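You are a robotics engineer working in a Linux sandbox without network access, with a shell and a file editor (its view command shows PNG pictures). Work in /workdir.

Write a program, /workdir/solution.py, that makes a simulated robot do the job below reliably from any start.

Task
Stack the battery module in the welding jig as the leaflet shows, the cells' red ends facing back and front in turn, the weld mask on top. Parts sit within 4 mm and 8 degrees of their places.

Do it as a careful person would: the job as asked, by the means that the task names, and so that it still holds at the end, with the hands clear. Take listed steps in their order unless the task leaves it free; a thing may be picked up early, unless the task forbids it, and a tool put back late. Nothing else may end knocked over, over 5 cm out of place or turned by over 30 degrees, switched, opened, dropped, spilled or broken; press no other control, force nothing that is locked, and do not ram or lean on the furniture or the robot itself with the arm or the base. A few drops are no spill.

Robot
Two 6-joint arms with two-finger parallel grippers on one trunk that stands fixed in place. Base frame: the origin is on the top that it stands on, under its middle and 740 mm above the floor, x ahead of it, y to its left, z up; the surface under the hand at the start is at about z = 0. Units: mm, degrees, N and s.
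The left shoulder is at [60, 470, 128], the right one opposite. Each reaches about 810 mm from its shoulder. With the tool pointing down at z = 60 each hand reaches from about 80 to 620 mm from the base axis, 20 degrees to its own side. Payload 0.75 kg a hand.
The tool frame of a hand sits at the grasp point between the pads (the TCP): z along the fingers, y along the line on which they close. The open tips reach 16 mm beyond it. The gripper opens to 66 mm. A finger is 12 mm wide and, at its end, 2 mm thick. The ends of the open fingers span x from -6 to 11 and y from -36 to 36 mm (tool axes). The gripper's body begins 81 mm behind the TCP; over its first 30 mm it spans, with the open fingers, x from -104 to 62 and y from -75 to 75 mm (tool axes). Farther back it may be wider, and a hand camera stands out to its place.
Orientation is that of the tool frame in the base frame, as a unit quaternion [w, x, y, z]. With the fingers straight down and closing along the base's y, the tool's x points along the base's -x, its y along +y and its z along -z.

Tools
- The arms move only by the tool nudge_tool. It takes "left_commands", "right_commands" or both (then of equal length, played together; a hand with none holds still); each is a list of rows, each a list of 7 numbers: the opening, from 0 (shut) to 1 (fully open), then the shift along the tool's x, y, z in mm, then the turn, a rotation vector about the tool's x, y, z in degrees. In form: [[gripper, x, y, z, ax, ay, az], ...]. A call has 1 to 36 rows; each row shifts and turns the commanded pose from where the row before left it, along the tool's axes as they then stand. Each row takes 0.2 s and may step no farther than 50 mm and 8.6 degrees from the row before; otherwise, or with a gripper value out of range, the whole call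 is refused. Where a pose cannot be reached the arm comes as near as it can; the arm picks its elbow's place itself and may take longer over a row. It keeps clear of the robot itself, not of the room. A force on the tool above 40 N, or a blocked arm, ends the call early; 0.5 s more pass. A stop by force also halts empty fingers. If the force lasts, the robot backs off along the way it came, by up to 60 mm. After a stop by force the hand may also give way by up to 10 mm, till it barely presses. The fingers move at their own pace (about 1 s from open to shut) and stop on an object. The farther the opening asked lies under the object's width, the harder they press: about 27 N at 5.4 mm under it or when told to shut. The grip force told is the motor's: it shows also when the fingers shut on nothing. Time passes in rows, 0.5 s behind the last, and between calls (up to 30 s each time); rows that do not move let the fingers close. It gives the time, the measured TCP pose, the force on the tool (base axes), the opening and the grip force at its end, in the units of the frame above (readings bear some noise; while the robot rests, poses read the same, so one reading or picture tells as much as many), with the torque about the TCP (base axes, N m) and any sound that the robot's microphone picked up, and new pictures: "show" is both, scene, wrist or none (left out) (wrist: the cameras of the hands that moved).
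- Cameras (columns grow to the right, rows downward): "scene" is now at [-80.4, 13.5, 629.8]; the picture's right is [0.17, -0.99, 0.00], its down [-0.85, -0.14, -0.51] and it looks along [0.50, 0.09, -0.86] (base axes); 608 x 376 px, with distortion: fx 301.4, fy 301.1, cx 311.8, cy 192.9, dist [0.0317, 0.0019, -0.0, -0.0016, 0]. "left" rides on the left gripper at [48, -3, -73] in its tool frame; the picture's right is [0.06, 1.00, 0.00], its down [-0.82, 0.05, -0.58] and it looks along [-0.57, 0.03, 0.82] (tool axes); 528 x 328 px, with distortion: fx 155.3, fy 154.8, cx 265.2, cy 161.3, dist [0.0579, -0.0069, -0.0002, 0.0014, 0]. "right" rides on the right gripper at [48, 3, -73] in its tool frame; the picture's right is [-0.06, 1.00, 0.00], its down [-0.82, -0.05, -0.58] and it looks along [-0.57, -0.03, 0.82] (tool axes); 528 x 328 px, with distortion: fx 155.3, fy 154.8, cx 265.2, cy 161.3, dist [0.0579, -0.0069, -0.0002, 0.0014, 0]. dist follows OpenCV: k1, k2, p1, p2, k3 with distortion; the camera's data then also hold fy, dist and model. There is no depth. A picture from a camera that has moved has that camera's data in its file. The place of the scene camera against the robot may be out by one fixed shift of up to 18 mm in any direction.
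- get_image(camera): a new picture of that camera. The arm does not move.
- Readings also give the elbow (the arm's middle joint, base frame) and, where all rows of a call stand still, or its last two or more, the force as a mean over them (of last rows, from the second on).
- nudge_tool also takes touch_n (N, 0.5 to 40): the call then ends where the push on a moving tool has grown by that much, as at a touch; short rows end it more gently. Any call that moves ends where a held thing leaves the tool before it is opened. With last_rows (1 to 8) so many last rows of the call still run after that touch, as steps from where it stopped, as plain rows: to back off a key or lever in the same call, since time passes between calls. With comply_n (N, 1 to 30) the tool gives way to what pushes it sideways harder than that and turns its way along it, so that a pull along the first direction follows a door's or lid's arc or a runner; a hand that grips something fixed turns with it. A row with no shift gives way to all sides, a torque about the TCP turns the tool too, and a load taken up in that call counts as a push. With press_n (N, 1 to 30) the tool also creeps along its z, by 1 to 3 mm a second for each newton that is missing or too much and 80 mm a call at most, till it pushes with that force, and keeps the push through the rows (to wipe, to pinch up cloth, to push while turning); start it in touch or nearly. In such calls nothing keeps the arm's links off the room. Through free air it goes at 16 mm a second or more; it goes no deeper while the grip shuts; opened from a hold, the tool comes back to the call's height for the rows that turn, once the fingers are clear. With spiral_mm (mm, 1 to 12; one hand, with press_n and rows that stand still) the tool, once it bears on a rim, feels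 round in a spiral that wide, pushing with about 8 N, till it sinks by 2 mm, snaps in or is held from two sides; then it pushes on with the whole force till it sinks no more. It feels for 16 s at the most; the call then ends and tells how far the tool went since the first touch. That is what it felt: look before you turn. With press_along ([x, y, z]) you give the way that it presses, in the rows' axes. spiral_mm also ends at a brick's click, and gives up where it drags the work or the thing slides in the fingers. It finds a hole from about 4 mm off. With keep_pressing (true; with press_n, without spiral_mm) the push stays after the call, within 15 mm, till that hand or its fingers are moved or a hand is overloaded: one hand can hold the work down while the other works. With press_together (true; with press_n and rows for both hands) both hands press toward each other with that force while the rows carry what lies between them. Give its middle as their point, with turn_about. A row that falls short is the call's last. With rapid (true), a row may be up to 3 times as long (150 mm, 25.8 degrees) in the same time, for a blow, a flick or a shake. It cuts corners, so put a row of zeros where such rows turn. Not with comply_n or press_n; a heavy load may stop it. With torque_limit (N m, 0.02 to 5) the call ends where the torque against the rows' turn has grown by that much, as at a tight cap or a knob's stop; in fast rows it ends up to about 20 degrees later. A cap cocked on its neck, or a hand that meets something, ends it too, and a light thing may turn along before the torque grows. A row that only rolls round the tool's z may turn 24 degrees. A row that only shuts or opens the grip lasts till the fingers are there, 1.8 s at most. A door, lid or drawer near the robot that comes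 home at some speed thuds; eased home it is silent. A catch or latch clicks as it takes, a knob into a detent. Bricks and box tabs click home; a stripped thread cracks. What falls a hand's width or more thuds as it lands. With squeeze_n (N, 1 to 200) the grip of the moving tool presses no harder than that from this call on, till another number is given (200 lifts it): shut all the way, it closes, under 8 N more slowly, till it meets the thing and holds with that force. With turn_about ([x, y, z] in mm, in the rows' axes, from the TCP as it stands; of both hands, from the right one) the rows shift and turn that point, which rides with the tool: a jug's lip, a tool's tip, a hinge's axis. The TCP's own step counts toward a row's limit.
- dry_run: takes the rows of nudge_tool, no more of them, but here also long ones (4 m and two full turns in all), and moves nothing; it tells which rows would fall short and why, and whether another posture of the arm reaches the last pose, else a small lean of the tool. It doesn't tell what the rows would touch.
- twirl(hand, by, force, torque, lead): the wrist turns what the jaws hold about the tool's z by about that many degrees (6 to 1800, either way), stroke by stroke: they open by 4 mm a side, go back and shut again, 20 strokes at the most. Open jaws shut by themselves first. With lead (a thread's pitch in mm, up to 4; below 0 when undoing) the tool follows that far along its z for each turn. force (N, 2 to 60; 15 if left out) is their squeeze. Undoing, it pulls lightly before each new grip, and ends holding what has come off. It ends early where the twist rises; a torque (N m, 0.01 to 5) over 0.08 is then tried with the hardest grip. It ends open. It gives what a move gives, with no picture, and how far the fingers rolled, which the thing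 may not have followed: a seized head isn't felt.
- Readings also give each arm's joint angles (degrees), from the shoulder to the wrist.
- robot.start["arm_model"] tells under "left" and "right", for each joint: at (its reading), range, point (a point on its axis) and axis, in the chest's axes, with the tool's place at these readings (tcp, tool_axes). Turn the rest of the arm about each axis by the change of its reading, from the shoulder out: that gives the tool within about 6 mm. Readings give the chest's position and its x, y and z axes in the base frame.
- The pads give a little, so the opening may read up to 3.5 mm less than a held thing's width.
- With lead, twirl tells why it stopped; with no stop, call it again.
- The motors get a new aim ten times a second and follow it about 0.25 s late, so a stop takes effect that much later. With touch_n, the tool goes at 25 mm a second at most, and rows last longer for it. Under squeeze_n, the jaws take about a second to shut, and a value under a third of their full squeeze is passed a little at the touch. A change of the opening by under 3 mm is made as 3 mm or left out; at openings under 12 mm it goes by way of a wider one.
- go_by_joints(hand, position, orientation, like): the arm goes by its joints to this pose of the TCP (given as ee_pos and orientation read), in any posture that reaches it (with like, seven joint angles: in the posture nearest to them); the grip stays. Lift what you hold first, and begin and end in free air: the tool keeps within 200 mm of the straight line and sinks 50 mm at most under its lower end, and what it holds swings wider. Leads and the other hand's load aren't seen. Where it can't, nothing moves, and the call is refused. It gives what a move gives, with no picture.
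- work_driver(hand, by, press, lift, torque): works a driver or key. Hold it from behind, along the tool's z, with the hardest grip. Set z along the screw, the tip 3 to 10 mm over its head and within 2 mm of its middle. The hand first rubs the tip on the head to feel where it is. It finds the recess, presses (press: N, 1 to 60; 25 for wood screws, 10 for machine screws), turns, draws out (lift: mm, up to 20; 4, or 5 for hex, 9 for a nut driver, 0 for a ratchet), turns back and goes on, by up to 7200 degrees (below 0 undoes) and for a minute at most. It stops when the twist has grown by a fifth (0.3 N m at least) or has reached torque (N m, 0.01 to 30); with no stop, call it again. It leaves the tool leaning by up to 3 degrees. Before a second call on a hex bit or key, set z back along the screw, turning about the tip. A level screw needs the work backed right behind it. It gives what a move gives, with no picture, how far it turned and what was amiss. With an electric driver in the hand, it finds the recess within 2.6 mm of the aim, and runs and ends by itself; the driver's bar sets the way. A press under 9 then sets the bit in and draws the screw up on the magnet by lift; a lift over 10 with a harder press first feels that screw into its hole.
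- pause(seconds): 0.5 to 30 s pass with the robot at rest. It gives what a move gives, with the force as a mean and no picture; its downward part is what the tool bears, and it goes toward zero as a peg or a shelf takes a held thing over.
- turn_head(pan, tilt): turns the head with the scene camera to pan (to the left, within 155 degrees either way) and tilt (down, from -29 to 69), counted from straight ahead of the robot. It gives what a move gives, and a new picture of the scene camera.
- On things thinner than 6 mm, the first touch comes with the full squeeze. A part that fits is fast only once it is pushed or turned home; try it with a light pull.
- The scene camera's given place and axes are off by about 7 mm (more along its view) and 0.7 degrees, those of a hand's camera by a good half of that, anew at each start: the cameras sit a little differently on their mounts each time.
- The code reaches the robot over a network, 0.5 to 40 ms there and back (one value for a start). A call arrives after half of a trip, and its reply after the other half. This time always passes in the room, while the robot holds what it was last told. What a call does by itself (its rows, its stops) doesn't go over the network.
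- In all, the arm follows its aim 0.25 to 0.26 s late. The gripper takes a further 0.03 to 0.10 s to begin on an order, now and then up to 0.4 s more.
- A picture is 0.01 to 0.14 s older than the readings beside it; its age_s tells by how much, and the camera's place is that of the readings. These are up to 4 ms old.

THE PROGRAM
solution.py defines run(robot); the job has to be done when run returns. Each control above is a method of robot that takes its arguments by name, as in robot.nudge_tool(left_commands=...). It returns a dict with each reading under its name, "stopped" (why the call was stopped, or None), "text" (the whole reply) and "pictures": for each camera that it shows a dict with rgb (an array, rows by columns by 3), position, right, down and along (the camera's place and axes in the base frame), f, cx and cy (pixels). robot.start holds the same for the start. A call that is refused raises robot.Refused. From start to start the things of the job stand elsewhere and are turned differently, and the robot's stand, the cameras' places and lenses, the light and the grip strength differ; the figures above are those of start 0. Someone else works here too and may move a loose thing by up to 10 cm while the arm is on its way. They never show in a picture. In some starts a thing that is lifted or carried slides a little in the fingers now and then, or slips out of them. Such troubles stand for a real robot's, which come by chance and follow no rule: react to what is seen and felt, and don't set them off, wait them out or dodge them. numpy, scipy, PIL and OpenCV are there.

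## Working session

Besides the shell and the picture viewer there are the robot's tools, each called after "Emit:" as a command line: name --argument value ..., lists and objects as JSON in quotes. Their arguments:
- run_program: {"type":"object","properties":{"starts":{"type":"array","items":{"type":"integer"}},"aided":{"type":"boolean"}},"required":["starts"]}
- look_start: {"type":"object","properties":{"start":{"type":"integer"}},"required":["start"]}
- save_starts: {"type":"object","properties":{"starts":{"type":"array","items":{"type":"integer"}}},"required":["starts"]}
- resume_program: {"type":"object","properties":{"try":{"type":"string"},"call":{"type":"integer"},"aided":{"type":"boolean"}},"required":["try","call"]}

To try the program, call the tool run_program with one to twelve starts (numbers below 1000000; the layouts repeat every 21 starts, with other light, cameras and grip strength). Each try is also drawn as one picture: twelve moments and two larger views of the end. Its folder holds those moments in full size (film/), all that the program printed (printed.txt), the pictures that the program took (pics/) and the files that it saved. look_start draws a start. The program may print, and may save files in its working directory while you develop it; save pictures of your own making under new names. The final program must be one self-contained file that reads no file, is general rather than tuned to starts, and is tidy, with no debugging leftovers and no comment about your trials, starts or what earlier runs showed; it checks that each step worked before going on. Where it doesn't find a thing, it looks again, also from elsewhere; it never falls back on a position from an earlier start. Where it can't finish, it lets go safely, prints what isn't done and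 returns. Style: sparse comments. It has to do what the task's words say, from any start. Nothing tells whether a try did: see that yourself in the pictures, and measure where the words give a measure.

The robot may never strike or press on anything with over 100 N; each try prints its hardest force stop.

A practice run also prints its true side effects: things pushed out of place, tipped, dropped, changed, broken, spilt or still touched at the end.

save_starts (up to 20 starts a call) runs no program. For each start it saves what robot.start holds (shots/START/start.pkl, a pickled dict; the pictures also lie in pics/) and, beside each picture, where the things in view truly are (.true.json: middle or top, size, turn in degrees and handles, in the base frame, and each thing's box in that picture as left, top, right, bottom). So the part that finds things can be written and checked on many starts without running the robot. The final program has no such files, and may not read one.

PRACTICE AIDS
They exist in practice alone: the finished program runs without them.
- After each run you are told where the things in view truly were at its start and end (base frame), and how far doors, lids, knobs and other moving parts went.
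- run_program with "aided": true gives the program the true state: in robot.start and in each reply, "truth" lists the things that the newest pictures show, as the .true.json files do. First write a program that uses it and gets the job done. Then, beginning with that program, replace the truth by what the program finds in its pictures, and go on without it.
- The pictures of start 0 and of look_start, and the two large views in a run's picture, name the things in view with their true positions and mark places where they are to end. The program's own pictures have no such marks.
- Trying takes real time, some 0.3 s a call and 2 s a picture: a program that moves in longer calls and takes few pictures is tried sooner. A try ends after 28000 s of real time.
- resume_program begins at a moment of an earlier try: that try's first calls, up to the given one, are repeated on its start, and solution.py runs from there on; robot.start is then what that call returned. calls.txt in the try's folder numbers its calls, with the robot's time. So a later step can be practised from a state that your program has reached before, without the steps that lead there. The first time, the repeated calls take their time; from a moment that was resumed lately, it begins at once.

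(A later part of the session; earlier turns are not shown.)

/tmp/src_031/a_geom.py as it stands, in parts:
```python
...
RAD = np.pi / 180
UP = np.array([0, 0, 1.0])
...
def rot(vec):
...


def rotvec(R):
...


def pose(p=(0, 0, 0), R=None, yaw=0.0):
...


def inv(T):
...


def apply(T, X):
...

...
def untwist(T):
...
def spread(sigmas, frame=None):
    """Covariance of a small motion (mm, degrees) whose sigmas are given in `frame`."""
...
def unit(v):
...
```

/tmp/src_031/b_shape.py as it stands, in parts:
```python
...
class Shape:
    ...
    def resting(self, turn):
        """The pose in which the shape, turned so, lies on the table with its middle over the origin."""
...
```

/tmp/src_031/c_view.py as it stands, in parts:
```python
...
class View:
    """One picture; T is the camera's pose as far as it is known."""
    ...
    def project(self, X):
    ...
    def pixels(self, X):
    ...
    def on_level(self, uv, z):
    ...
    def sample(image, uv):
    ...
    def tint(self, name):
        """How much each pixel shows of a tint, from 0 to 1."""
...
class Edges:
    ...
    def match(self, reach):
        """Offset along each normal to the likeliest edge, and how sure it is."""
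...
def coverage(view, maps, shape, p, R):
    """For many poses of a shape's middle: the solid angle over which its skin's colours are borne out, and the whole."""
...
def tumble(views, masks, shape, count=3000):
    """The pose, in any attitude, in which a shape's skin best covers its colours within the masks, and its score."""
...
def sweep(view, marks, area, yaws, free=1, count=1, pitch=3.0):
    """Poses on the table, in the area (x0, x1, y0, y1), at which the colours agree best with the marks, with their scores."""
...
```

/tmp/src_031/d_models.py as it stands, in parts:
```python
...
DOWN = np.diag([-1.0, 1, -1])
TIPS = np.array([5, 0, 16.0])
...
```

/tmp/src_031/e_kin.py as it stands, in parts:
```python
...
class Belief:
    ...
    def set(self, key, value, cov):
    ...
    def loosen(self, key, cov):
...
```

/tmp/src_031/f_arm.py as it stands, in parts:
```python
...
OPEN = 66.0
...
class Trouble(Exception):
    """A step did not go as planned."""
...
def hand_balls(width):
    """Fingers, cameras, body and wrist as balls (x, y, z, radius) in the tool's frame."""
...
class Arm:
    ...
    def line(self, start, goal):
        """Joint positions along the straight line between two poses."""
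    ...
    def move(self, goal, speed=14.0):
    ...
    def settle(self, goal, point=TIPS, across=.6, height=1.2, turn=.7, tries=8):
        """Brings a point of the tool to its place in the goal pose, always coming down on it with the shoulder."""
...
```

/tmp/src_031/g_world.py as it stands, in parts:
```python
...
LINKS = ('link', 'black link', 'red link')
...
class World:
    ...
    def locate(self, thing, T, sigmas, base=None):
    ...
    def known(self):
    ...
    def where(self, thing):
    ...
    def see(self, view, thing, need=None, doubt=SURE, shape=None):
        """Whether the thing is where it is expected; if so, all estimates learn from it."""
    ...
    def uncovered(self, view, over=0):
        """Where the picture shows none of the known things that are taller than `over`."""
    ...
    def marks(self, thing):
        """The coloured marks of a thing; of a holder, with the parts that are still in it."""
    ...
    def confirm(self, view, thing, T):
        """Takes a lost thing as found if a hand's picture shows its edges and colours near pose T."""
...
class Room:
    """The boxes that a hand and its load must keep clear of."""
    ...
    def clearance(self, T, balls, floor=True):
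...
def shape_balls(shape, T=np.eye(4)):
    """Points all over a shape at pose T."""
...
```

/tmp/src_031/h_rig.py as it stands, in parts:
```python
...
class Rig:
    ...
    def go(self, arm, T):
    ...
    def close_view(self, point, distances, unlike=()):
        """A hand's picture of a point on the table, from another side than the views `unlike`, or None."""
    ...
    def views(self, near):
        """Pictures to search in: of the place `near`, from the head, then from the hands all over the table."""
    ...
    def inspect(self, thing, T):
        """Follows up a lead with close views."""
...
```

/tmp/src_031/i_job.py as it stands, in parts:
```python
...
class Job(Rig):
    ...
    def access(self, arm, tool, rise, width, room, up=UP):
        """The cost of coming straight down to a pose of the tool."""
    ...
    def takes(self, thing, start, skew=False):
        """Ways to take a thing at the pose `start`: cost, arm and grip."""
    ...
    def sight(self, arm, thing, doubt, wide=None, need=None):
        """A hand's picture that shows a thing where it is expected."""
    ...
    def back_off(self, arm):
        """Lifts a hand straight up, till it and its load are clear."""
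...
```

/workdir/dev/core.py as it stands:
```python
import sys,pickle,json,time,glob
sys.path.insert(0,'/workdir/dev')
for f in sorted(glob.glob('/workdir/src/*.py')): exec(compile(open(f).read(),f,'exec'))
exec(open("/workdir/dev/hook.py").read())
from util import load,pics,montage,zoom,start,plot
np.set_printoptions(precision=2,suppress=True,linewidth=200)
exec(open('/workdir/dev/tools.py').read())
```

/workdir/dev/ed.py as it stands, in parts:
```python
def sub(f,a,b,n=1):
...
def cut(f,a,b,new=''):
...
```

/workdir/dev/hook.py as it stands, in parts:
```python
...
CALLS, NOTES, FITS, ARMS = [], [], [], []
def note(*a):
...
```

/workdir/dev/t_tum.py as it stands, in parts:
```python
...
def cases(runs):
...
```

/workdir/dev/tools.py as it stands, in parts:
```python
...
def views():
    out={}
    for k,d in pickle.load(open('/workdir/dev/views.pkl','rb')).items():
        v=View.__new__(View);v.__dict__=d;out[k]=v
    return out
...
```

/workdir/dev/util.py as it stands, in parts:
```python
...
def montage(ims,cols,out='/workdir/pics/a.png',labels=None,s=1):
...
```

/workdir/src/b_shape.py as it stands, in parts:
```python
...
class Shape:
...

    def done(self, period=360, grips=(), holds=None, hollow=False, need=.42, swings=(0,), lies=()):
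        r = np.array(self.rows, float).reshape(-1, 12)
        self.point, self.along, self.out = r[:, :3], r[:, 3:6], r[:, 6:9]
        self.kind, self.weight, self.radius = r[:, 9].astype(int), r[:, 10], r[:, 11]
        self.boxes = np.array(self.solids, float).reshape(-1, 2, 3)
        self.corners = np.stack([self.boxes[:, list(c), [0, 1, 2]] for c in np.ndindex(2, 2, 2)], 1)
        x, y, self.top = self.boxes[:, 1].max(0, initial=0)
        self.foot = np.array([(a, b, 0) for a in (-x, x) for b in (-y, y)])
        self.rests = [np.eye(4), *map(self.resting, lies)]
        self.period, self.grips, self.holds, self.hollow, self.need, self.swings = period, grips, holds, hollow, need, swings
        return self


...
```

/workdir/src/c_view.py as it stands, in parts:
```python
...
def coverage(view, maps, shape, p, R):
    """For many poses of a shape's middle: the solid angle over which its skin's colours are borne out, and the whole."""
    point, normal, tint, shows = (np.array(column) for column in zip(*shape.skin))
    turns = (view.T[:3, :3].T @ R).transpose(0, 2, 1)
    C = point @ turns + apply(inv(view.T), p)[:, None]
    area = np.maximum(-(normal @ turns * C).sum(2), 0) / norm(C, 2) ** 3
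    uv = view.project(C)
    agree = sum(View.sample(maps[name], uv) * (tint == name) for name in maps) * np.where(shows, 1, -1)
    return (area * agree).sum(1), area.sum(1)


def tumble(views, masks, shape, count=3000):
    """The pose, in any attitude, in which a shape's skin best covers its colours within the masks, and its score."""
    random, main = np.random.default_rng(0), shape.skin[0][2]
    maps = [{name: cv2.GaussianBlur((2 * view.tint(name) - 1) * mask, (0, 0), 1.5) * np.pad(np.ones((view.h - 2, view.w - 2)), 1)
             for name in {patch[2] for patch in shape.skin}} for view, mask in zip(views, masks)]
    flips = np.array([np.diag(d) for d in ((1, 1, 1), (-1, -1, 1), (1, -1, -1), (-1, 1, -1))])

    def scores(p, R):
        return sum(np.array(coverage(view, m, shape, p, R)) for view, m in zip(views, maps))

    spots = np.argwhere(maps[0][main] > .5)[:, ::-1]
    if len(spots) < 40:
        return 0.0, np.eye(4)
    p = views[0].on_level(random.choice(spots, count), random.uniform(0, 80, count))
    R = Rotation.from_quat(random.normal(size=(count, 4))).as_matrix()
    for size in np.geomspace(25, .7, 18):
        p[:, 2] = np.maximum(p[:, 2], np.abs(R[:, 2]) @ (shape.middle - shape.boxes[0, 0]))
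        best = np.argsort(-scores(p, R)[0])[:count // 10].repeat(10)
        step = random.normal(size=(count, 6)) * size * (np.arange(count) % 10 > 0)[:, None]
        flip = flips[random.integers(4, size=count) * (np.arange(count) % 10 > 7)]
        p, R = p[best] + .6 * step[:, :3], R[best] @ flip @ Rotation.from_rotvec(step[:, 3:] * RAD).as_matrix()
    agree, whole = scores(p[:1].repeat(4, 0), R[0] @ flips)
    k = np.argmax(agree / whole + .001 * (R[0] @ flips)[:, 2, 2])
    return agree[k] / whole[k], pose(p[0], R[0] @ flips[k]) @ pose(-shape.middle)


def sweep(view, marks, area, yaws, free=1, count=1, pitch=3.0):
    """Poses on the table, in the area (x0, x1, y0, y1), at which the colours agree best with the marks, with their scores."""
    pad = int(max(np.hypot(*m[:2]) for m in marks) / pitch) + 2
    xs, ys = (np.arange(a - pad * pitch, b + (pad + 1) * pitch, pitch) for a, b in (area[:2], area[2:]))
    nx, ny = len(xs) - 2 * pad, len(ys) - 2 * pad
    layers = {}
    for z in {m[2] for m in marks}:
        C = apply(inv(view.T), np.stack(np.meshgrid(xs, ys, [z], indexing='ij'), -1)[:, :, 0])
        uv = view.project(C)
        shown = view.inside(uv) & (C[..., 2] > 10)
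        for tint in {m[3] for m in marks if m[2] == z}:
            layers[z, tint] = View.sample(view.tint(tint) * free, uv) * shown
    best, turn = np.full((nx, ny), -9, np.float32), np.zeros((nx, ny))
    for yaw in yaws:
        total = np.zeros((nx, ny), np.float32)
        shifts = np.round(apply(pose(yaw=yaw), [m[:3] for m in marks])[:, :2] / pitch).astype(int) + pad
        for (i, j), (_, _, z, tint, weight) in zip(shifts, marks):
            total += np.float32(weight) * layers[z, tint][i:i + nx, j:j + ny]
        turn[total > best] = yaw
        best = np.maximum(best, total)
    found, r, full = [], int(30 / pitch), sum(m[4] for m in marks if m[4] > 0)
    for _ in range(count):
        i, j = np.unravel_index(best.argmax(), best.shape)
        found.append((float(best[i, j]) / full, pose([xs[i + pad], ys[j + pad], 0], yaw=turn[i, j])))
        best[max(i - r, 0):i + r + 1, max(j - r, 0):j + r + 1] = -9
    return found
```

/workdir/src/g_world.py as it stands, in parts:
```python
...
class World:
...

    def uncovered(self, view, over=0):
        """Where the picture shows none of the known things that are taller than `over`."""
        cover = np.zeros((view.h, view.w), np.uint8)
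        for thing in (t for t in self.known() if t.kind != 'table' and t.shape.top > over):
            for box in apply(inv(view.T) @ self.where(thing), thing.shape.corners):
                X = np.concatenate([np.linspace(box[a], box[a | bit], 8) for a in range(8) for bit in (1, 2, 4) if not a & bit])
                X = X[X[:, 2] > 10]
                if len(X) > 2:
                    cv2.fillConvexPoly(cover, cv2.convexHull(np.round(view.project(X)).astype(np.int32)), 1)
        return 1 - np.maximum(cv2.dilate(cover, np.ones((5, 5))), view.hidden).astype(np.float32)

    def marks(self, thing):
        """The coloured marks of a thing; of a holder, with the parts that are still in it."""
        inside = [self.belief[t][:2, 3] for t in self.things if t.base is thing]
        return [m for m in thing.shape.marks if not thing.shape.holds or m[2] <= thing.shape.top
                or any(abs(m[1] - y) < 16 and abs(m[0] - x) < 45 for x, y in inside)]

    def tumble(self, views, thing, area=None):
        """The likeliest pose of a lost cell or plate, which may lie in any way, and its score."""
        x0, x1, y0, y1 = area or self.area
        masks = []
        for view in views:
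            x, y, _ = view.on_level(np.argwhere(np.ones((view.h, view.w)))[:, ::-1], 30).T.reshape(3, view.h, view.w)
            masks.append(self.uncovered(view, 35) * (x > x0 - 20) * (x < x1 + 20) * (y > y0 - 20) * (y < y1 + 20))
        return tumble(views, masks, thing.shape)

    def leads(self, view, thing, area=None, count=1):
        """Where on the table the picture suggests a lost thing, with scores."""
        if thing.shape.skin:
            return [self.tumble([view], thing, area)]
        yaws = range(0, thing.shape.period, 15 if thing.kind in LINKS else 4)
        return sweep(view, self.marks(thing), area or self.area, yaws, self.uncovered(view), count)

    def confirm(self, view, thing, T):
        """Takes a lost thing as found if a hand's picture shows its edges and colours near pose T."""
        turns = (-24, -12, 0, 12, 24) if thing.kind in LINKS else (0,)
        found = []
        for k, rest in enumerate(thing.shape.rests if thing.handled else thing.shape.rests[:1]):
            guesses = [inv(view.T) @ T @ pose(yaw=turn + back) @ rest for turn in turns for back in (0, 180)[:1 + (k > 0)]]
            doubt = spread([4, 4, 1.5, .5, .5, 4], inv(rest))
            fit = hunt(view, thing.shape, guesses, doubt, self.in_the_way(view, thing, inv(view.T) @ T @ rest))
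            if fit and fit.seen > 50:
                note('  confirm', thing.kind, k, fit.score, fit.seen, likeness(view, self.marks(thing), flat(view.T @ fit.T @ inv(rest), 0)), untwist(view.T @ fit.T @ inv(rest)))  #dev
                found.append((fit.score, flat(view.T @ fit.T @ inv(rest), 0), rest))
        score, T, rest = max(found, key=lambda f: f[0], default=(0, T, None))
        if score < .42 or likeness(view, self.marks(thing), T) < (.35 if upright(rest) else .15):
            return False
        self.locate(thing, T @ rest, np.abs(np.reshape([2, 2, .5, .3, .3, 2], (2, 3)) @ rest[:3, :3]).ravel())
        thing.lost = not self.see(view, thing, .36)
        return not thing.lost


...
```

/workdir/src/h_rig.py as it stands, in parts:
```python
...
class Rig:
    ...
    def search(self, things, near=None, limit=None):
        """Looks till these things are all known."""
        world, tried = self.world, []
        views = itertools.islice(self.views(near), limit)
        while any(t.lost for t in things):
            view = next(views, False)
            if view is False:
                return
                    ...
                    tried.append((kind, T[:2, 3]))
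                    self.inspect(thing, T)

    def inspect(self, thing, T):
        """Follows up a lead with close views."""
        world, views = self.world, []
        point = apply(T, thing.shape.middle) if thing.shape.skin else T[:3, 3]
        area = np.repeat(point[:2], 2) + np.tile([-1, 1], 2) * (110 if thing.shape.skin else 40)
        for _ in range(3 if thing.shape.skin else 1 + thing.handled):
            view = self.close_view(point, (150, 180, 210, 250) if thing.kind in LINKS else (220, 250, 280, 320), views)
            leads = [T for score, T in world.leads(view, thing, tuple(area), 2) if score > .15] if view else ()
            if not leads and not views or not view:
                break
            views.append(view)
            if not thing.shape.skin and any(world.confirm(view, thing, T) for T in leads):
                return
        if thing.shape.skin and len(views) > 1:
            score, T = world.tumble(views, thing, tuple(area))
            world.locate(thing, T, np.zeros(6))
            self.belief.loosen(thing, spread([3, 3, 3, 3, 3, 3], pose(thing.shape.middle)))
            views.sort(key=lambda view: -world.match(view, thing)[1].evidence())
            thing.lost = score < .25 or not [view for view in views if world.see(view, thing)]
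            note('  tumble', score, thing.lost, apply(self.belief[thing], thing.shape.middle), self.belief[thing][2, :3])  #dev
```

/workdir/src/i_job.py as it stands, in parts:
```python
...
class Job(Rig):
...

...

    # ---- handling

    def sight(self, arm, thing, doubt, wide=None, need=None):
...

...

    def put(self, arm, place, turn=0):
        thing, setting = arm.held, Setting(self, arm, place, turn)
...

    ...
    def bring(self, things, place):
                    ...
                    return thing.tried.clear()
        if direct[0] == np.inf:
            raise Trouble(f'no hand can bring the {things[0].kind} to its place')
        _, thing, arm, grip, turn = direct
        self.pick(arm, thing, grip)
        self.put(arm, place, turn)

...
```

```bash
cd /workdir; cat dev/ed.py; cat src/a_geom.py; cat > /tmp/e1.py <<'E'
import sys;sys.path.insert(0,'/workdir/dev')
from ed import *
cut('c_view','def tumble(views','def sweep(view','''def tumble(views, maps, shape, relief, count=3000):
    """Poses, in any attitude and resting on the relief, in which a shape's skin best covers its colours; with their scores."""
    random = np.random.default_rng(0)
    flips = np.array([np.diag(d) for d in ((1, 1, 1), (-1, -1, 1), (1, -1, -1), (-1, 1, -1))])
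    hull = np.concatenate([shape.corners[0] - shape.middle, [patch[0] for patch in shape.skin[::2]]])

    def scores(p, R):
        return sum(np.array(coverage(view, m, shape, p, R)) for view, m in zip(views, maps))

    spots = np.argwhere(maps[0][shape.skin[0][2]] > .5)[:, ::-1]
    if len(spots) < 40:
        return 0.0, np.eye(4)
    p = views[0].on_level(random.choice(spots, count), random.uniform(0, 110, count))
    R = Rotation.from_quat(random.normal(size=(count, 4))).as_matrix()
    for size in np.geomspace(25, .7, 18):
        p[:, 2] += np.clip(0, *relief(p[:, None] + hull @ R.transpose(0, 2, 1)))
        best = np.argsort(-scores(p, R)[0])[:count // 10].repeat(10)
        step = random.normal(size=(count, 6)) * size * (np.arange(count) % 10 > 0)[:, None]
        flip = flips[random.integers(4, size=count) * (np.arange(count) % 10 > 7)]
        p, R = p[best] + .6 * step[:, :3], R[best] @ flip @ Rotation.from_rotvec(step[:, 3:] * RAD).as_matrix()
    agree, whole = scores(p[:1].repeat(4, 0), R[0] @ flips)
    k = np.argmax(agree / whole + .001 * (R[0] @ flips)[:, 2, 2])
    return agree[k] / whole[k], pose(p[0], R[0] @ flips[k]) @ pose(-shape.middle)


''')
cut('g_world','    def uncovered(self','    def marks(self','''    def uncovered(self, view, things):
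        """Where the picture shows none of these things."""
        cover = np.zeros((view.h, view.w), np.uint8)
        for thing in (t for t in things if t.kind != 'table'):
            for box in apply(inv(view.T) @ self.where(thing), thing.shape.corners):
                X = np.concatenate([np.linspace(box[a], box[a | bit], 8) for a in range(8) for bit in (1, 2, 4) if not a & bit])
                X = X[X[:, 2] > 10]
                if len(X) > 2:
                    cv2.fillConvexPoly(cover, cv2.convexHull(np.round(view.project(X)).astype(np.int32)), 1)
        return 1 - np.maximum(cv2.dilate(cover, np.ones((5, 5))), view.hidden).astype(np.float32)

    def relief(self):
        """A function that tells how far sets of points must and may be raised to rest on the table or on the known things."""
        heights, corner, pitch = np.zeros((500, 400), np.float32), np.array([-200, -750]), 3
        for box in sorted((box for t in self.known() for box in apply(self.where(t), t.shape.corners)), key=lambda box: box[:, 2].max()):
            cv2.fillConvexPoly(heights, cv2.convexHull(np.round((box[:, :2] - corner) / pitch).astype(np.int32)), box[:, 2].max())
        bounds = np.maximum(cv2.erode(heights, np.ones((3, 3))) - 15, 0), cv2.dilate(heights, np.ones((7, 7))) + 3
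        return lambda X: [(View.sample(bound, (X[..., :2] - corner) / pitch) - X[..., 2]).max(1) for bound in bounds]

''')
cut('g_world','    def tumble(self','    def confirm(self','''    def tumble(self, views, thing, area=None):
        """The likeliest pose of a lost cell or plate, which may lie in any way, and its score."""
        def within(view, area, height, margin):
            x, y, _ = view.on_level(np.argwhere(np.ones((view.h, view.w)))[:, ::-1], height).T.reshape(3, view.h, view.w)
            return (x > area[0] - margin) * (x < area[1] + margin) * (y > area[2] - margin) * (y < area[3] + margin)

        maps = []
        for view in views:
            # A colour counts for the thing unless something else may have it, and its lack counts unless something may hide it.
            own = self.uncovered(view, [t for t in self.known() if t.kind in (thing.kind, 'stand', 'leaflet', 'mask')])
            own *= within(view, self.area, 0, 15) * within(view, area or self.area, 40, 50)
            bare = self.uncovered(view, [t for t in self.known() if t.shape.top > 35])
            frame = np.pad(np.ones((view.h - 2, view.w - 2)), 1)
            maps.append({name: cv2.GaussianBlur(view.tint(name) * own - (1 - view.tint(name)) * bare, (0, 0), 1.5) * frame
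                         for name in {patch[2] for patch in thing.shape.skin}})
        self.maps = maps  #dev
        return tumble(views, maps, thing.shape, self.relief())

    def leads(self, view, thing, area=None, count=1):
        """Where on the table the picture suggests a lost thing, with scores."""
        if thing.shape.skin:
            return [self.tumble([view], thing, area)]
        yaws = range(0, thing.shape.period, 15 if thing.kind in LINKS else 4)
        return sweep(view, self.marks(thing), area or self.area, yaws, self.uncovered(view, self.known()), count)

''')
E
python /tmp/e1.py; cd dev; python t_tum.py 026_start10 026_start18 028_start31 031_start59 | sed -E 's/ tumble.*\|/ |/'
```

```text
def sub(f,a,b,n=1):
    f='/workdir/src/'+f.removesuffix('.py')+'.py' if '/' not in f else f
    s=open(f).read(); assert a in s,(f,a); open(f,'w').write(s.replace(a,b) if n==0 else s.replace(a,b,n))
def cut(f,a,b,new=''):
    f='/workdir/src/'+f.removesuffix('.py')+'.py' if '/' not in f else f
    s=open(f).read(); i=s.index(a); j=s.index(b,i) if b else len(s); open(f,'w').write(s[:i]+new+s[j:])
import contextlib
import heapq
import itertools
import re

import cv2
import numpy as np
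from scipy.spatial.transform import Rotation

RAD = np.pi / 180
UP = np.array([0, 0, 1.0])


# ---------------------------------------------------------------- geometry

def rot(vec):
    return cv2.Rodrigues(np.asarray(vec, float) * RAD)[0]


def rotvec(R):
    return Rotation.from_matrix(R).as_rotvec(degrees=True)


def pose(p=(0, 0, 0), R=None, yaw=0.0):
    T = np.eye(4)
    T[:3, :3] = rot([0, 0, yaw]) if R is None else R
    T[:3, 3] = p
    return T


def inv(T):
    return pose(-T[:3, :3].T @ T[:3, 3], T[:3, :3].T)


def apply(T, X):
    return np.asarray(X, float) @ T[:3, :3].T + T[:3, 3]


def twist(x):
    return pose(x[:3], rot(x[3:]))


def untwist(T):
    return np.r_[T[:3, 3], rotvec(T[:3, :3])]


def skew(v):
    return np.array([[0, -v[2], v[1]], [v[2], 0, -v[0]], [-v[1], v[0], 0.0]])


def adjoint(T):
    R = T[:3, :3]
    return np.block([[R, skew(T[:3, 3]) @ R * RAD], [np.zeros((3, 3)), R]])


def spread(sigmas, frame=None):
    """Covariance of a small motion (mm, degrees) whose sigmas are given in `frame`."""
    A = np.diag(np.asarray(sigmas, float))
    if frame is not None:
        A = adjoint(frame) @ A
    return A @ A.T


def yaw_of(T):
    return np.degrees(np.arctan2(T[1, 0] - T[0, 1], T[0, 0] + T[1, 1]))


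def wrap(a, period=360):
    return (a + period / 2) % period - period / 2


def flat(T, z=None):
    return pose([T[0, 3], T[1, 3], T[2, 3] if z is None else z], yaw=yaw_of(T))


def tilt_of(T):
    return np.degrees(np.arccos(np.clip(T[2, 2], -1, 1)))


def upright(T):
    return tilt_of(T) < 7


def norm(v, axis=None):
    return np.linalg.norm(v, axis=axis)


def unit(v):
    return v / (norm(v) + 1e-9)


def rigid(R):
    u, _, v = np.linalg.svd(np.asarray(R, float))
    return u @ v


def ramp(x, a, b):
    return np.clip((x - a) / (b - a), 0, 1)


def raised(T, height, up=UP):
    return pose(height * up) @ T
start10 74 | 0.38 [300. 287. 190.] [-0.4 -0.   0.9] 0.14/234 0.14/101 0.08/75 2.8s
start10 82 | 0.54 [291. 344.  89.] [-0.7 -0.4  0.5] 0.06/159 0.05/132 0.17/107 2.7s
start10 103 | 0.00 [ 0.  0. 54.] [0. 0. 1.] 0.00/0 0.00/0 0.00/0 0.6s
start10 111 | 0.00 [ 0.  0. 54.] [0. 0. 1.] 0.00/0 0.00/0 0.00/0 0.6s
start10 130 | 0.53 [277. 338.  72.] [-0.6 -0.7  0.3] 0.07/158 0.17/109 0.15/93 2.7s
start10 140 | 0.33 [284. 328. 175.] [0.2 0.1 1. ] 0.10/199 0.12/179 0.08/82 2.7s
start18 210 | 0.51 [313. 356.  89.] [-0.8 -0.3  0.6] 0.07/125 0.02/161 0.05/131 2.8s
start18 260 | 0.34 [304. 272. 190.] [-0.2 -0.1  1. ] 0.13/145 0.22/179 0.11/126 2.7s
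start18 268 | 0.00 [ 0.  0. 54.] [0. 0. 1.] 0.00/0 0.00/0 0.00/0 0.6s
start18 290 | 0.00 [ 0.  0. 54.] [0. 0. 1.] 0.00/0 0.00/0 0.00/0 0.6s
start18 298 | 0.00 [ 0.  0. 54.] [0. 0. 1.] 0.00/0 0.00/0 0.00/0 0.6s
start18 332 | 0.00 [ 0.  0. 54.] [0. 0. 1.] 0.00/0 0.00/0 0.00/0 0.6s
start18 477 | 0.34 [217. 275. 191.] [-0.4  0.2  0.9] 0.09/197 0.10/167 0.16/83 2.8s
start18 485 | 0.00 [ 0.  0. 54.] [0. 0. 1.] 0.00/0 0.00/0 0.00/0 0.6s
start18 500 | 0.32 [305. 356. 141.] [-0.5  0.1  0.8] 0.15/89 0.12/103 0.13/171 2.7s
start18 509 | 0.34 [ 322. -562.   60.] [-0.1  0.3  1. ] 0.04/94 0.14/93 0.01/115 2.8s
start18 519 | 0.00 [ 0.  0. 54.] [0. 0. 1.] 0.00/0 0.00/0 0.00/0 0.6s
start18 536 | 0.48 [202. 311.  79.] [0.5 0.3 0.8] 0.61/152 0.25/164 0.58/108 2.8s
start18 546 | 0.34 [297. 320. 180.] [-0.   0.1  1. ] 0.12/183 0.13/177 0.11/76 2.5s
start18 556 | 0.00 [ 0.  0. 54.] [0. 0. 1.] 0.00/0 0.00/0 0.00/0 0.6s
start31 486 | 0.84 [98. 69. 31.] [-1.  0.  0.] 0.63/106 0.68/108 0.70/98 2.7s
start59 465 | 0.56 [163.  26.  82.] [-0.6 -0.1  0.8] 0.15/152 0.32/148 0.10/122 2.8s
start59 475 | 1.00 [237.  25. 187.] [-0.4  0.1  0.9] 0.20/80 0.27/75 0.00/0 2.8s
start59 496 | 0.00 [ 0.  0. 54.] [0. 0. 1.] 0.00/0 0.00/0 0.00/0 0.6s
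start59 504 | 0.00 [ 0.  0. 54.] [0. 0. 1.] 0.00/0 0.00/0 0.00/0 0.6s
start59 804 | 0.45 [232. -47. 198.] [-0.4  0.2  0.9] 0.20/125 0.16/51 0.15/36 2.9s
start59 826 | 0.00 [ 0.  0. 54.] [0. 0. 1.] 0.00/0 0.00/0 0.00/0 0.6s
start59 834 | 0.00 [ 0.  0. 54.] [0. 0. 1.] 0.00/0 0.00/0 0.00/0 0.6s
start59 845 | 0.99 [196.  13. 189.] [-0.4 -0.2  0.9] 0.31/17 0.27/27 0.00/0 2.9s
start59 869 | 0.44 [219.  72. 215.] [-0.2  0.2  1. ] 0.15/204 0.22/20 0.11/85 2.7s
start59 882 | 0.56 [182.  -8.  38.] [-0.6  0.8 -0.2] 0.74/49 0.59/46 0.77/52 2.8s
start59 892 | 0.49 [220. -65. 196.] [-0.3 -0.   1. ] 0.13/199 0.13/78 0.23/51 2.9s
start59 916 | 0.00 [ 0.  0. 54.] [0. 0. 1.] 0.00/0 0.00/0 0.00/0 0.6s
start59 944 | 0.32 [201.   6. 194.] [-0.2  0.   1. ] 0.15/126 0.14/165 0.07/92 2.9s
start59 960 | 0.41 [226.  -2. 196.] [-0.4 -0.   0.9] 0.18/96 0.31/62 0.13/92 2.8s
start59 972 | 0.66 [181. -11.  31.] [ 0.6 -0.8 -0. ] 0.65/90 0.53/79 0.77/42 2.8s
```

```bash
cd /workdir/dev; cat > t_tum2.py <<'E'
from t_tum import *
want=sys.argv[1:];ims=[]
for run,call,job,t,views,p,l in cases(sorted({x.split(':')[0] for x in want})):
    if f'{run}:{call}' not in want: continue
    w=job.world;area=np.repeat(p,2)+np.tile([-1,1],2)*110
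    score,T=w.tumble(views,t,tuple(area))
    for v,m in zip(views,w.maps):
        im=np.clip(v.rgb,0,255)*.6;b=m['blue'];im[...,1]+=100*np.maximum(b,0);im[...,0]+=60*(1-np.abs(b));im=np.clip(im,0,255).astype('uint8')
        X=v.pixels(apply(T,t.shape.corners[0])).round().astype(int)
        for a in range(8):
            for bit in(1,2,4):
                if not a&bit: cv2.line(im,tuple(X[a].tolist()),tuple(X[a|bit].tolist()),(255,255,0),1)
        ims.append(im[:220,64:464])
montage(ims,3)
E
python t_tum2.py 031_start59:465 031_start59:475 026_start10:82 026_start18:210
```

```text
(no output)
```

View /workdir/pics/a.png

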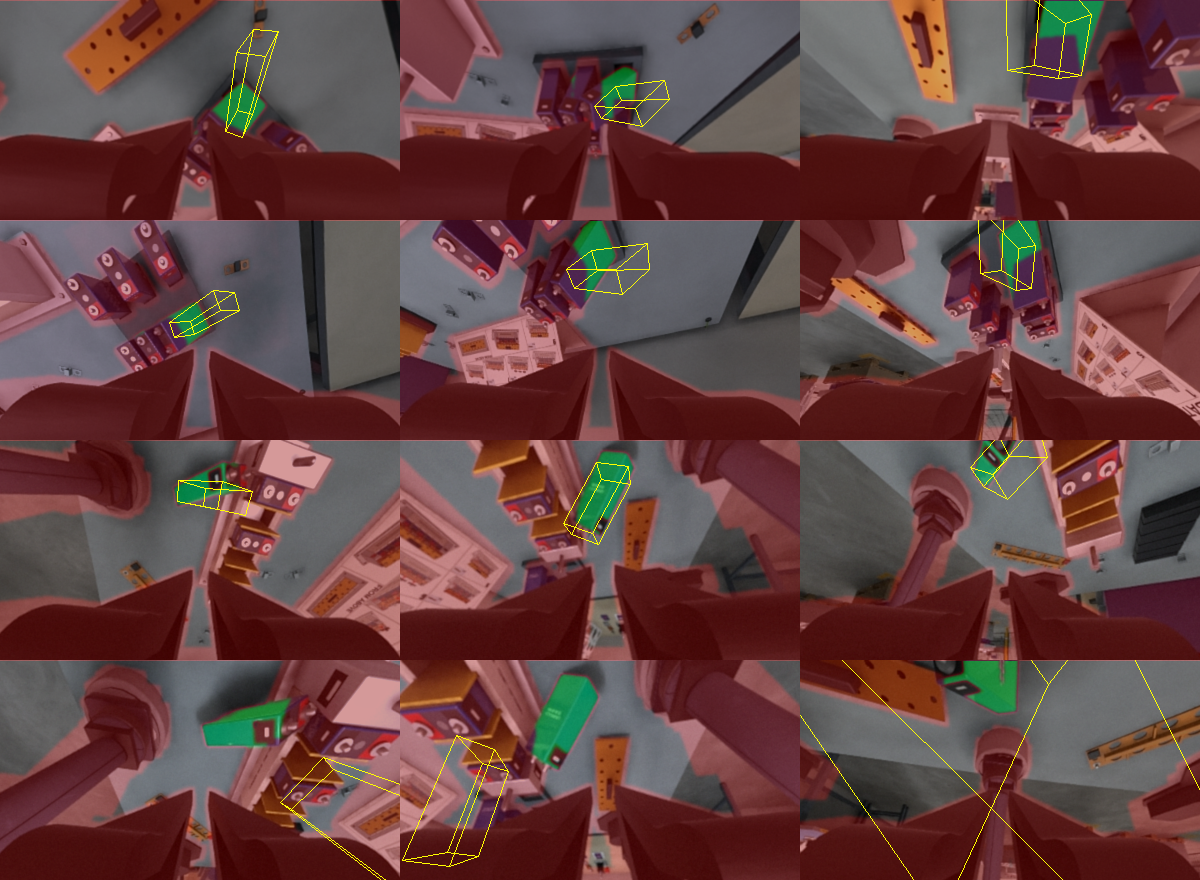

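```bash
cd /workdir; cat > /tmp/e1.py <<'E'
import sys;sys.path.insert(0,'/workdir/dev')
from ed import *
sub('c_view','''    agree = sum(View.sample(maps[name], uv) * (tint == name) for name in maps) * np.where(shows, 1, -1)
    return (area * agree).sum(1), area.sum(1)''','''    found = sum(View.sample(maps[name], uv) * (tint == name) for name in maps)
    return (area * np.where(shows, found, -np.maximum(found, 0))).sum(1), (area * shows).sum(1) + 1e-6''')
E
python /tmp/e1.py; cd dev; python t_tum.py 026_start10 026_start18 028_start31 031_start59 | sed -E 's/ tumble.*\|/ |/' | grep -v '| 0.00'
```

```text
start10 74 | 0.47 [311. 324.  66.] [-0.2 -0.5  0.8] 0.45/93 0.40/99 0.56/31 3.0s
start10 82 | 0.51 [306. 333.  66.] [ 0.2 -0.4 -0.9] 0.37/70 0.37/66 0.53/126 2.8s
start10 130 | 0.47 [302. 322.  66.] [0.4 0.5 0.8] 0.42/108 0.50/137 0.32/39 2.6s
start10 140 | 0.33 [306. 321.  61.] [0.2 0.6 0.8] 0.50/89 0.49/104 0.00/0 2.8s
start18 210 | 0.54 [319. 320.  60.] [0.  0.6 0.8] 0.54/74 0.63/91 0.62/72 2.8s
start18 260 | 0.41 [321. 319.  79.] [0. 0. 1.] 0.70/113 0.63/142 0.70/135 2.9s
start18 477 | 0.48 [207. 313.  70.] [-0.5 -0.3  0.8] 0.50/148 0.49/107 0.71/16 2.7s
start18 500 | 0.17 [280. 331.  96.] [-1.   0.3 -0. ] 0.19/91 0.19/56 0.08/148 2.8s
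start18 509 | 0.07 [ 350. -619.   49.] [-0.9  0.4 -0.4] 0.46/154 0.53/77 0.00/0 2.8s
start18 536 | 0.43 [204. 310.  78.] [0.5 0.3 0.8] 0.61/152 0.27/180 0.58/106 3.0s
start18 546 | 0.18 [214. 318.  83.] [-0.2 -0.5  0.8] 0.43/86 0.12/40 0.00/0 3.0s
start31 486 | 0.89 [97. 69. 29.] [-1.  0.  0.] 0.65/101 0.68/108 0.71/99 2.9s
start59 465 | 0.71 [158.  35.  59.] [-0.7 -0.3  0.6] 0.44/145 0.51/137 0.68/69 3.0s
start59 475 | 0.50 [158.  28.  66.] [-0.3  0.6 -0.7] 0.17/131 0.50/146 0.37/56 2.9s
start59 804 | 0.60 [181. -14.  30.] [-0.6  0.8  0. ] 0.56/87 0.73/53 0.76/31 2.8s
start59 845 | 0.29 [178. -15.  34.] [-0.6  0.8  0.1] 0.44/36 0.52/111 0.41/7 2.8s
start59 869 | 0.45 [179.  -9.  33.] [-0.6 -0.8  0.1] 0.44/72 0.59/42 0.00/0 2.9s
start59 882 | 0.65 [180. -10.  29.] [-0.6  0.8 -0. ] 0.78/48 0.63/37 0.80/55 2.8s
start59 892 | 0.51 [180. -12.  32.] [-0.6  0.8 -0. ] 0.51/75 0.71/49 0.80/9 3.0s
start59 944 | 0.28 [178. -12.  38.] [-0.4 -0.9 -0.2] 0.45/92 0.43/30 0.00/0 2.9s
start59 960 | 0.59 [179. -13.  29.] [-0.6 -0.8 -0. ] 0.51/111 0.55/81 0.72/11 2.9s
start59 972 | 0.71 [180. -11.  31.] [-0.6  0.8 -0. ] 0.65/90 0.53/79 0.76/42 2.8s
```

```bash
cd /workdir; cat > /tmp/e1.py <<'E'
import sys;sys.path.insert(0,'/workdir/dev')
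from ed import *
cut('h_rig','    def inspect(self','','''    def inspect(self, thing, T):
        """Follows up a lead to a flat thing with close views."""
        views = []
        for _ in range(1 + thing.handled):
            view = self.close_view(T[:3, 3], (150, 180, 210, 250) if thing.kind in LINKS else (220, 250, 280, 320), views)
            leads = [lead for score, lead in self.world.leads(view, thing, square(T[:3, 3], 40), 2) if score > .15] if view else ()
            if not leads or any(self.world.confirm(view, thing, lead) for lead in leads):
                return
            views.append(view)

    def examine(self, thing, T):
        """Follows up a lead to a cell or plate, which may lie in any way, with views from three sides."""
        world, views, middle = self.world, [], thing.shape.middle
        for _ in range(3):
            view = self.close_view(apply(T, middle), (220, 250, 280, 320), views)
            if view:
                views.append(view)
                score, T = world.tumble(views, thing, square(apply(T, middle), 110))
            if not views or score < .15:
                return

        def evidence(T):
            world.locate(thing, T, np.zeros(6))
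            self.belief.loosen(thing, spread([3] * 6, pose(middle)))
            return np.array([world.match(view, thing)[1].evidence() for view in views])

        others = [world.tumble(views[k:] + views[:k], thing, square(apply(T, middle), 110))[1] for k in range(1, len(views))]
        each = evidence(max([T, *others], key=lambda T: evidence(T).sum()))
        thing.lost = each.sum() < 30 or not [k for k in np.argsort(-each) if world.see(views[k], thing)]
        note('  tumble', score, each, thing.lost, apply(self.belief[thing], middle), self.belief[thing][2, :3])  #dev
''')
sub('h_rig','''                    self.inspect(thing, T)''','''                    (self.examine if thing.shape.skin else self.inspect)(thing, T)''')
sub('a_geom','def raised(','''def square(middle, half):
    return middle[0] - half, middle[0] + half, middle[1] - half, middle[1] + half


def raised(''')
E
python /tmp/e1.py; cd dev; cat > t_tum3.py <<'E'
from t_tum import *
for run,call,job,t,views,p,l in cases(sys.argv[1:]):
    it=iter(views);job.close_view=lambda *a:next(it,None);n=len(NOTES)
    class Src:
        def camera(self,v): return job.belief[self],[(self,np.eye(6))]
    for v in views: v.source=Src();v.call=0;job.belief.set(v.source,v.T,spread([1.5,1.5,1.5,.4,.4,.4]))
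    job.examine(t,pose([*p,0]))
    if len(NOTES)>n: print(run[4:],call,re.sub(' +',' ',NOTES[-1][10:]),' '.join('/'.join(x.split()[4:6]) for x in NOTES[n:-1]),flush=True)
E
python t_tum3.py 026_start10 026_start18 028_start31 031_start59
```

```text
start10 74  0.47 [18.51 17.39 9.38] False [311.65 319.69 65.25] [-0.23 -0.62 0.75] 0.45/92 0.40/91 0.45/31
start10 82  0.51 [ 8.34 6.31 36.54] False [306.81 330.77 69.79] [ 0.32 -0.32 -0.89] 0.54/127 0.25/66 0.16/63
start10 130  0.51 [ 3.64 18.18 2.49] True [302.49 324.15 67.73] [ 0.43 -0.34 -0.84] 
start10 140  0.33 [22.37 25.34 -0. ] False [306.79 317.43 61. ] [0.21 0.61 0.77] 0.49/104 0.48/82 0.00/0
start18 210  0.54 [21.06 34.51 29.04] False [319.6 317.2 58.32] [0. 0.6 0.8] 0.63/90 0.60/72 0.49/70
start18 477  0.47 [36.51 26.33 7.19] False [206.28 312.52 67.76] [-0.53 -0.3 0.79] 0.50/148 0.49/106 0.69/16
start18 536  0.45 [55.97 50.32 35.07] False [208.63 313.28 67.95] [0.54 0.3 0.79] 0.62/150 0.55/167 0.57/99
start18 546  0.17 [16.8 -2.65 -0. ] True [213.77 318.73 83.65] [-0.24 -0.48 0.84] 
start31 486  0.89 [40.57 46.01 44.63] False [97.01 70.55 26.42] [-1. -0.03 -0.02] 0.68/108 0.70/98 0.65/100
start59 465  0.71 [28.05 34.09 29.7 ] False [158.32 34.15 55.64] [-0.72 -0.23 0.65] 0.50/133 0.68/57 0.40/141
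start59 475  0.50 [ 0.39 38.7 7.4 ] False [157.32 28.07 63.99] [-0.27 0.66 -0.7 ] 0.51/149 0.40/57 0.15/122
start59 804  0.60 [27.14 25.23 15.65] False [181. -12.13 28.04] [-0.63 0.77 0.02] 0.56/87 0.72/52 0.71/31
start59 845  0.29 [ 8.29 29.95 0.8 ] False [179.31 -11.26 31.52] [-0.64 0.77 0. ] 0.52/111 0.41/32 0.00/0
start59 869  0.45 [17.96 9.99 -0. ] True [179.57 -9.32 32.28] [-0.5 -0.86 0.12] 
start59 882  0.65 [25.71 14.25 30.28] False [179.95 -10.74 28.49] [-0.65 0.76 0. ] 0.80/54 0.78/49 0.64/35
start59 892  0.51 [19.58 22.8 4.9 ] False [181.17 -11.76 28.85] [-0.64 0.77 0.02] 0.72/48 0.51/75 0.78/9
start59 944  0.28 [18.46 4.92 -0. ] True [177.52 -11.87 38.06] [-0.44 -0.88 -0.19] 
start59 960  0.59 [29.55 23.17 5.95] False [180.13 -11.6 27.72] [-0.63 -0.78 0.01] 0.51/112 0.56/76 0.77/10
start59 972  0.71 [35.57 22.14 23.96] False [180.69 -11.24 28.45] [-0.64 0.76 -0. ] 0.65/89 0.75/42 0.47/77
```

```bash
cd /workdir; cat > /tmp/e1.py <<'E'
import sys;sys.path.insert(0,'/workdir/dev')
from ed import *
sub('h_rig','thing.lost = each.sum() < 30 or','thing.lost = (each > 10).sum() < 2 or')
sub('c_view','''        p[:, 2] += np.clip(0,''','''        R[R[:, 2, 2] < -.4] *= [1, -1, -1]
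        p[:, 2] += np.clip(0,''')
sub('c_view','''"""Poses, in any attitude and resting on the relief, in which a shape's skin best covers its colours; with their scores."""''',
 '''"""The score and pose in which a shape's skin best covers its colours, resting on the relief in any way but head down."""''')
sub('b_shape','''    def done(self''','''    def toppled(self, T):
        """The pose in which the shape comes to lie if it tips over from pose T."""
        axis = np.abs(T[2, :3]).argmax()
        up = T[:3, axis] * np.sign(T[2, axis])
        rest = self.resting(rotvec(rot(np.cross(up, UP) / np.sinc(np.arccos(min(up[2], 1)) / np.pi) / RAD) @ T[:3, :3]))
        return pose(apply(T, self.corners.mean((0, 1))) * [1, 1, 0]) @ rest

    def done(self''')
sub('i_job','''        if direct[0] == np.inf:
            raise Trouble(f'no hand can bring the {things[0].kind} to its place')
''','''        if direct[0] == np.inf:
            for thing in (t for t in things if not t.base):
                self.shove(thing)
            raise Trouble(f'no hand can bring the {things[0].kind} to its place')
''')
sub('i_job','''    # ---- handling
''','''    def pushes(self, thing):
        """Ways to push a thing with a fingertip to where a hand can take it: arm, opening, the tool's first pose, and its shift."""
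        T, room, crowd = self.world.where(thing), Room(self.world, [thing]), Room(self.world)
        body = shape_balls(thing.shape, T)
        middle, top = body[:, :3].mean(0), body[:, 2].max()
        for distance, heading in itertools.product((30, 60, 100), range(0, 360, 20)):
            way = rot([0, 0, heading])[:, 0]
            gaps = [room.clearance(pose(s * way), body, floor=False) for s in np.linspace(0, distance, 6)]
            if min(gaps) < min(gaps[0], 5) - 1 or gaps[-1] < 12:
                continue
            found = []
            for height, (opening, side), yaw in itertools.product((.4, .6, .8), ((12, 0), (OPEN, 1), (OPEN, -1)), range(0, 360, 45)):
                tips = (np.r_[middle[:2], height * top] - back * way for back in range(4, 150, 2))
                tip = next(p for p in tips if Room(self.world, self.world.things, [(thing.shape, T)]).clearance(pose(p), POINT) > 2) 
                for lean, back in itertools.product((0, 20, 40), (3, 7)):
                    tool = pose(tip - back * way, rot([0, 0, heading + yaw]) @ rot([0, -lean, 0]) @ DOWN) @ pose(-TIPS - [0, side * opening / 2, 0])
                    shift = (distance + back) * way
                    if all(r.clearance(pose(s * shift) @ tool, hand_balls(opening)) > 2 for r, s in ((crowd, 0), (room, .5), (room, 1))):
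                        found += [(arm, opening, tool, shift) for arm in self.arms]
            if found and self.takes(thing, thing.shape.toppled(pose(distance * way) @ T)):
                for arm, opening, tool, shift in found:
                    if all(self.access(arm, pose(s * shift) @ tool, top + 15, opening, r) < 14 for r, s in ((crowd, 0), (room, 1))):
                        yield arm, opening, tool, shift

    # ---- handling
''')
E
python /tmp/e1.py; grep -n "zeros((1, 4))" src/*.py
```

```text
src/h_rig.py:195:            if Room(self.world).clearance(pose([*point, 10]), np.zeros((1, 4)), floor=False) > 0:
```

```bash
cd /workdir; cat > /tmp/e1.py <<'E'
import sys;sys.path.insert(0,'/workdir/dev')
from ed import *
cut('i_job','    def pushes(self','    # ---- handling','''    def pushes(self, thing):
        """Ways to push a thing with a fingertip to where a hand can take it: arm, opening, the tool's first pose, and its shift."""
        T, room, crowd = self.world.where(thing), Room(self.world, [thing]), Room(self.world)
        body, hands = shape_balls(thing.shape, T), {opening: hand_balls(opening) for opening in (12, OPEN)}
        middle, top = body[:, :3].mean(0) * [1, 1, 0], body[:, 2].max()

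        def tools(heading, distance):
            turn = pose(middle, yaw=heading)
            along, beside, z = apply(inv(turn), body[:, :3]).T
            fingers = itertools.product((.4, .6, .8), (0, 20, 40), range(0, 360, 45), ((12, 0), (OPEN, 1), (OPEN, -1)), (4, 8))
            for share, lean, yaw, (opening, side), back in fingers:
                rear = along[(z > share * top) & (abs(beside) < 10)].min(initial=0)
                tool = turn @ pose([rear - back, 0, share * top], rot([0, 0, yaw]) @ rot([0, -lean, 0]) @ DOWN)
                tool, shift = tool @ pose(-TIPS - [0, side * opening / 2, 0]), (distance + back) * turn[:3, 0]
                stages = [(crowd, tool), (room, pose(shift) @ tool), (room, pose(shift / 2) @ tool)]
                if all(r.clearance(at, hands[opening]) > 2 for r, at in stages):
                    yield from ((arm, opening, tool, shift) for arm in self.arms
                                if all(self.access(arm, at, top + 15, opening, r) < 14 for r, at in stages[:2]))

        for distance, heading in itertools.product((30, 60, 100), range(0, 360, 20)):
            path = [pose(s * rot([0, 0, heading])[:, 0]) for s in np.linspace(0, distance, 6)]
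            gaps = [room.clearance(shift, body, floor=False) for shift in path]
            if min(gaps) > min(gaps[0], 5) - 1 and gaps[-1] > 12 and self.takes(thing, thing.shape.toppled(path[-1] @ T)):
                yield from tools(heading, distance)

''')
sub('i_job','''    def put(self, arm, place''','''    def shove(self, thing):
        """Pushes a thing that no hand can take out into the open, and leaves it to be looked for afresh."""
        for arm, opening, tool, shift in itertools.islice(self.pushes(thing), 1):
            note('shove', thing.kind, arm.hand, opening, untwist(tool), shift)  #dev
            beside, rise = inv(self.world.where(thing)) @ tool, shape_balls(thing.shape, self.world.where(thing))[:, 2].max() + 15
            arm.opening, thing.handled = opening, True
            self.go(arm, raised(tool, rise))
            self.sight(arm, thing, [1.5, 1.5, 1.5, .7, .7, .7])
            tool = pose((self.world.where(thing) @ beside)[:3, 3], tool[:3, :3])
            arm.settle(raised(tool, rise - 8), across=1.2, height=2.5, turn=1.5)
            for goal in (tool, pose(shift) @ tool, pose(shift - 5 * unit(shift)) @ tool):
                arm.move(goal, 5)
            self.back_off(arm)
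        thing.lost, thing.haunts = True, []

    def put(self, arm, place''')
E
python /tmp/e1.py; cd dev; cat > t_sh.py <<'E'
from t_tum import *
want=sys.argv[1:]
from t_mc import sim
for run,call,job,t,views,p,l in cases(sorted({x.split(':')[0] for x in want})):
    if f'{run}:{call}' not in want: continue
    it=iter(views);job.close_view=lambda *a:next(it,None);n=len(NOTES);r=job.robot;r.body=job.body;r.dry=0;job.tested={}
    for a in job.arms: r.q[a.hand]=a.q.copy();r.c[a.hand]=np.array(a.command);a.parked=True
    class Src:
        def camera(self,v): return job.belief[self],[(self,np.eye(6))]
    for v in views: v.source=Src();v.call=0;job.belief.set(v.source,v.T,spread([1.5,1.5,1.5,.4,.4,.4]))
    job.examine(t,pose([*p,0]));t0=time.time();T=job.world.where(t)
    ways=job.takes(t,T);print(run,call,t.lost,apply(T,t.shape.middle),T[2,:3],'takes',len(ways),[(round(w[0]),round(w[2].lean),w[2].thick) for w in ways[:3]],f'{time.time()-t0:.0f}s')
    t0=time.time();x=next(job.pushes(t),None)
    print('  push',x and (x[0].hand,x[1],apply(x[2],TIPS),x[2][:3,1],x[2][:3,2],x[3]),f'{time.time()-t0:.0f}s')
E
python t_sh.py 031_start59:465 031_start59:972 026_start10:74 026_start18:477 026_start18:536 026_start18:210
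```

```text
026_start10 74 False [311.41 318.87  61.95] [-0.21 -0.64  0.74] takes 42 [(5, 45, 56), (6, 45, 56), (7, 45, 56)] 2s
  push ('left', 12, array([349.98, 301.36,  70.08]), array([ 0.42, -0.91,  0.  ]), array([-0.31, -0.14, -0.94]), array([-101.49,   36.94,    0.  ])) 3s
026_start18 210 False [319.65 317.15  58.23] [0.  0.6 0.8] takes 128 [(4, 30, 56), (4, 30, 56), (5, 45, 56)] 3s
  push ('left', 66.0, array([312.9 , 308.26,  89.78]), array([-0.77, -0.64,  0.  ]), array([ 0.,  0., -1.]), array([79.67, 66.85,  0.  ])) 1s
026_start18 477 False [206.34 312.61  67.5 ] [-0.53 -0.3   0.79] takes 46 [(5, 15, 56), (5, 15, 56), (5, 0, 56)] 3s
  push ('left', 66.0, array([215.14, 334.37,  78.49]), array([ 0.71, -0.71,  0.  ]), array([ 0.,  0., -1.]), array([-108.,    0.,    0.])) 4s
026_start18 536 False [208.6  313.32  68.08] [0.54 0.3  0.79] takes 43 [(5, 15, 56), (5, 15, 56), (5, 0, 56)] 3s
  push ('left', 66.0, array([252.8 , 277.29, 105.06]), array([-0.97,  0.26,  0.  ]), array([ 0.,  0., -1.]), array([-32.  ,  55.43,   0.  ])) 3s
031_start59 465 False [157.43  33.84  54.71] [-0.7  -0.25  0.66] takes 57 [(7, 45, 27.6), (8, 45, 27.6), (9, 60, 27.6)] 2s
  push ('left', 66.0, array([176.69,  52.85,  45.6 ]), array([-0.09,  1.  ,  0.  ]), array([ 0.34,  0.03, -0.94]), array([-26.05,  21.85,   0.  ])) 1s
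031_start59 972 False [180.64 -11.23  28.48] [-0.64  0.77 -0.  ] takes 0 [] 1s
  push None 13s
```

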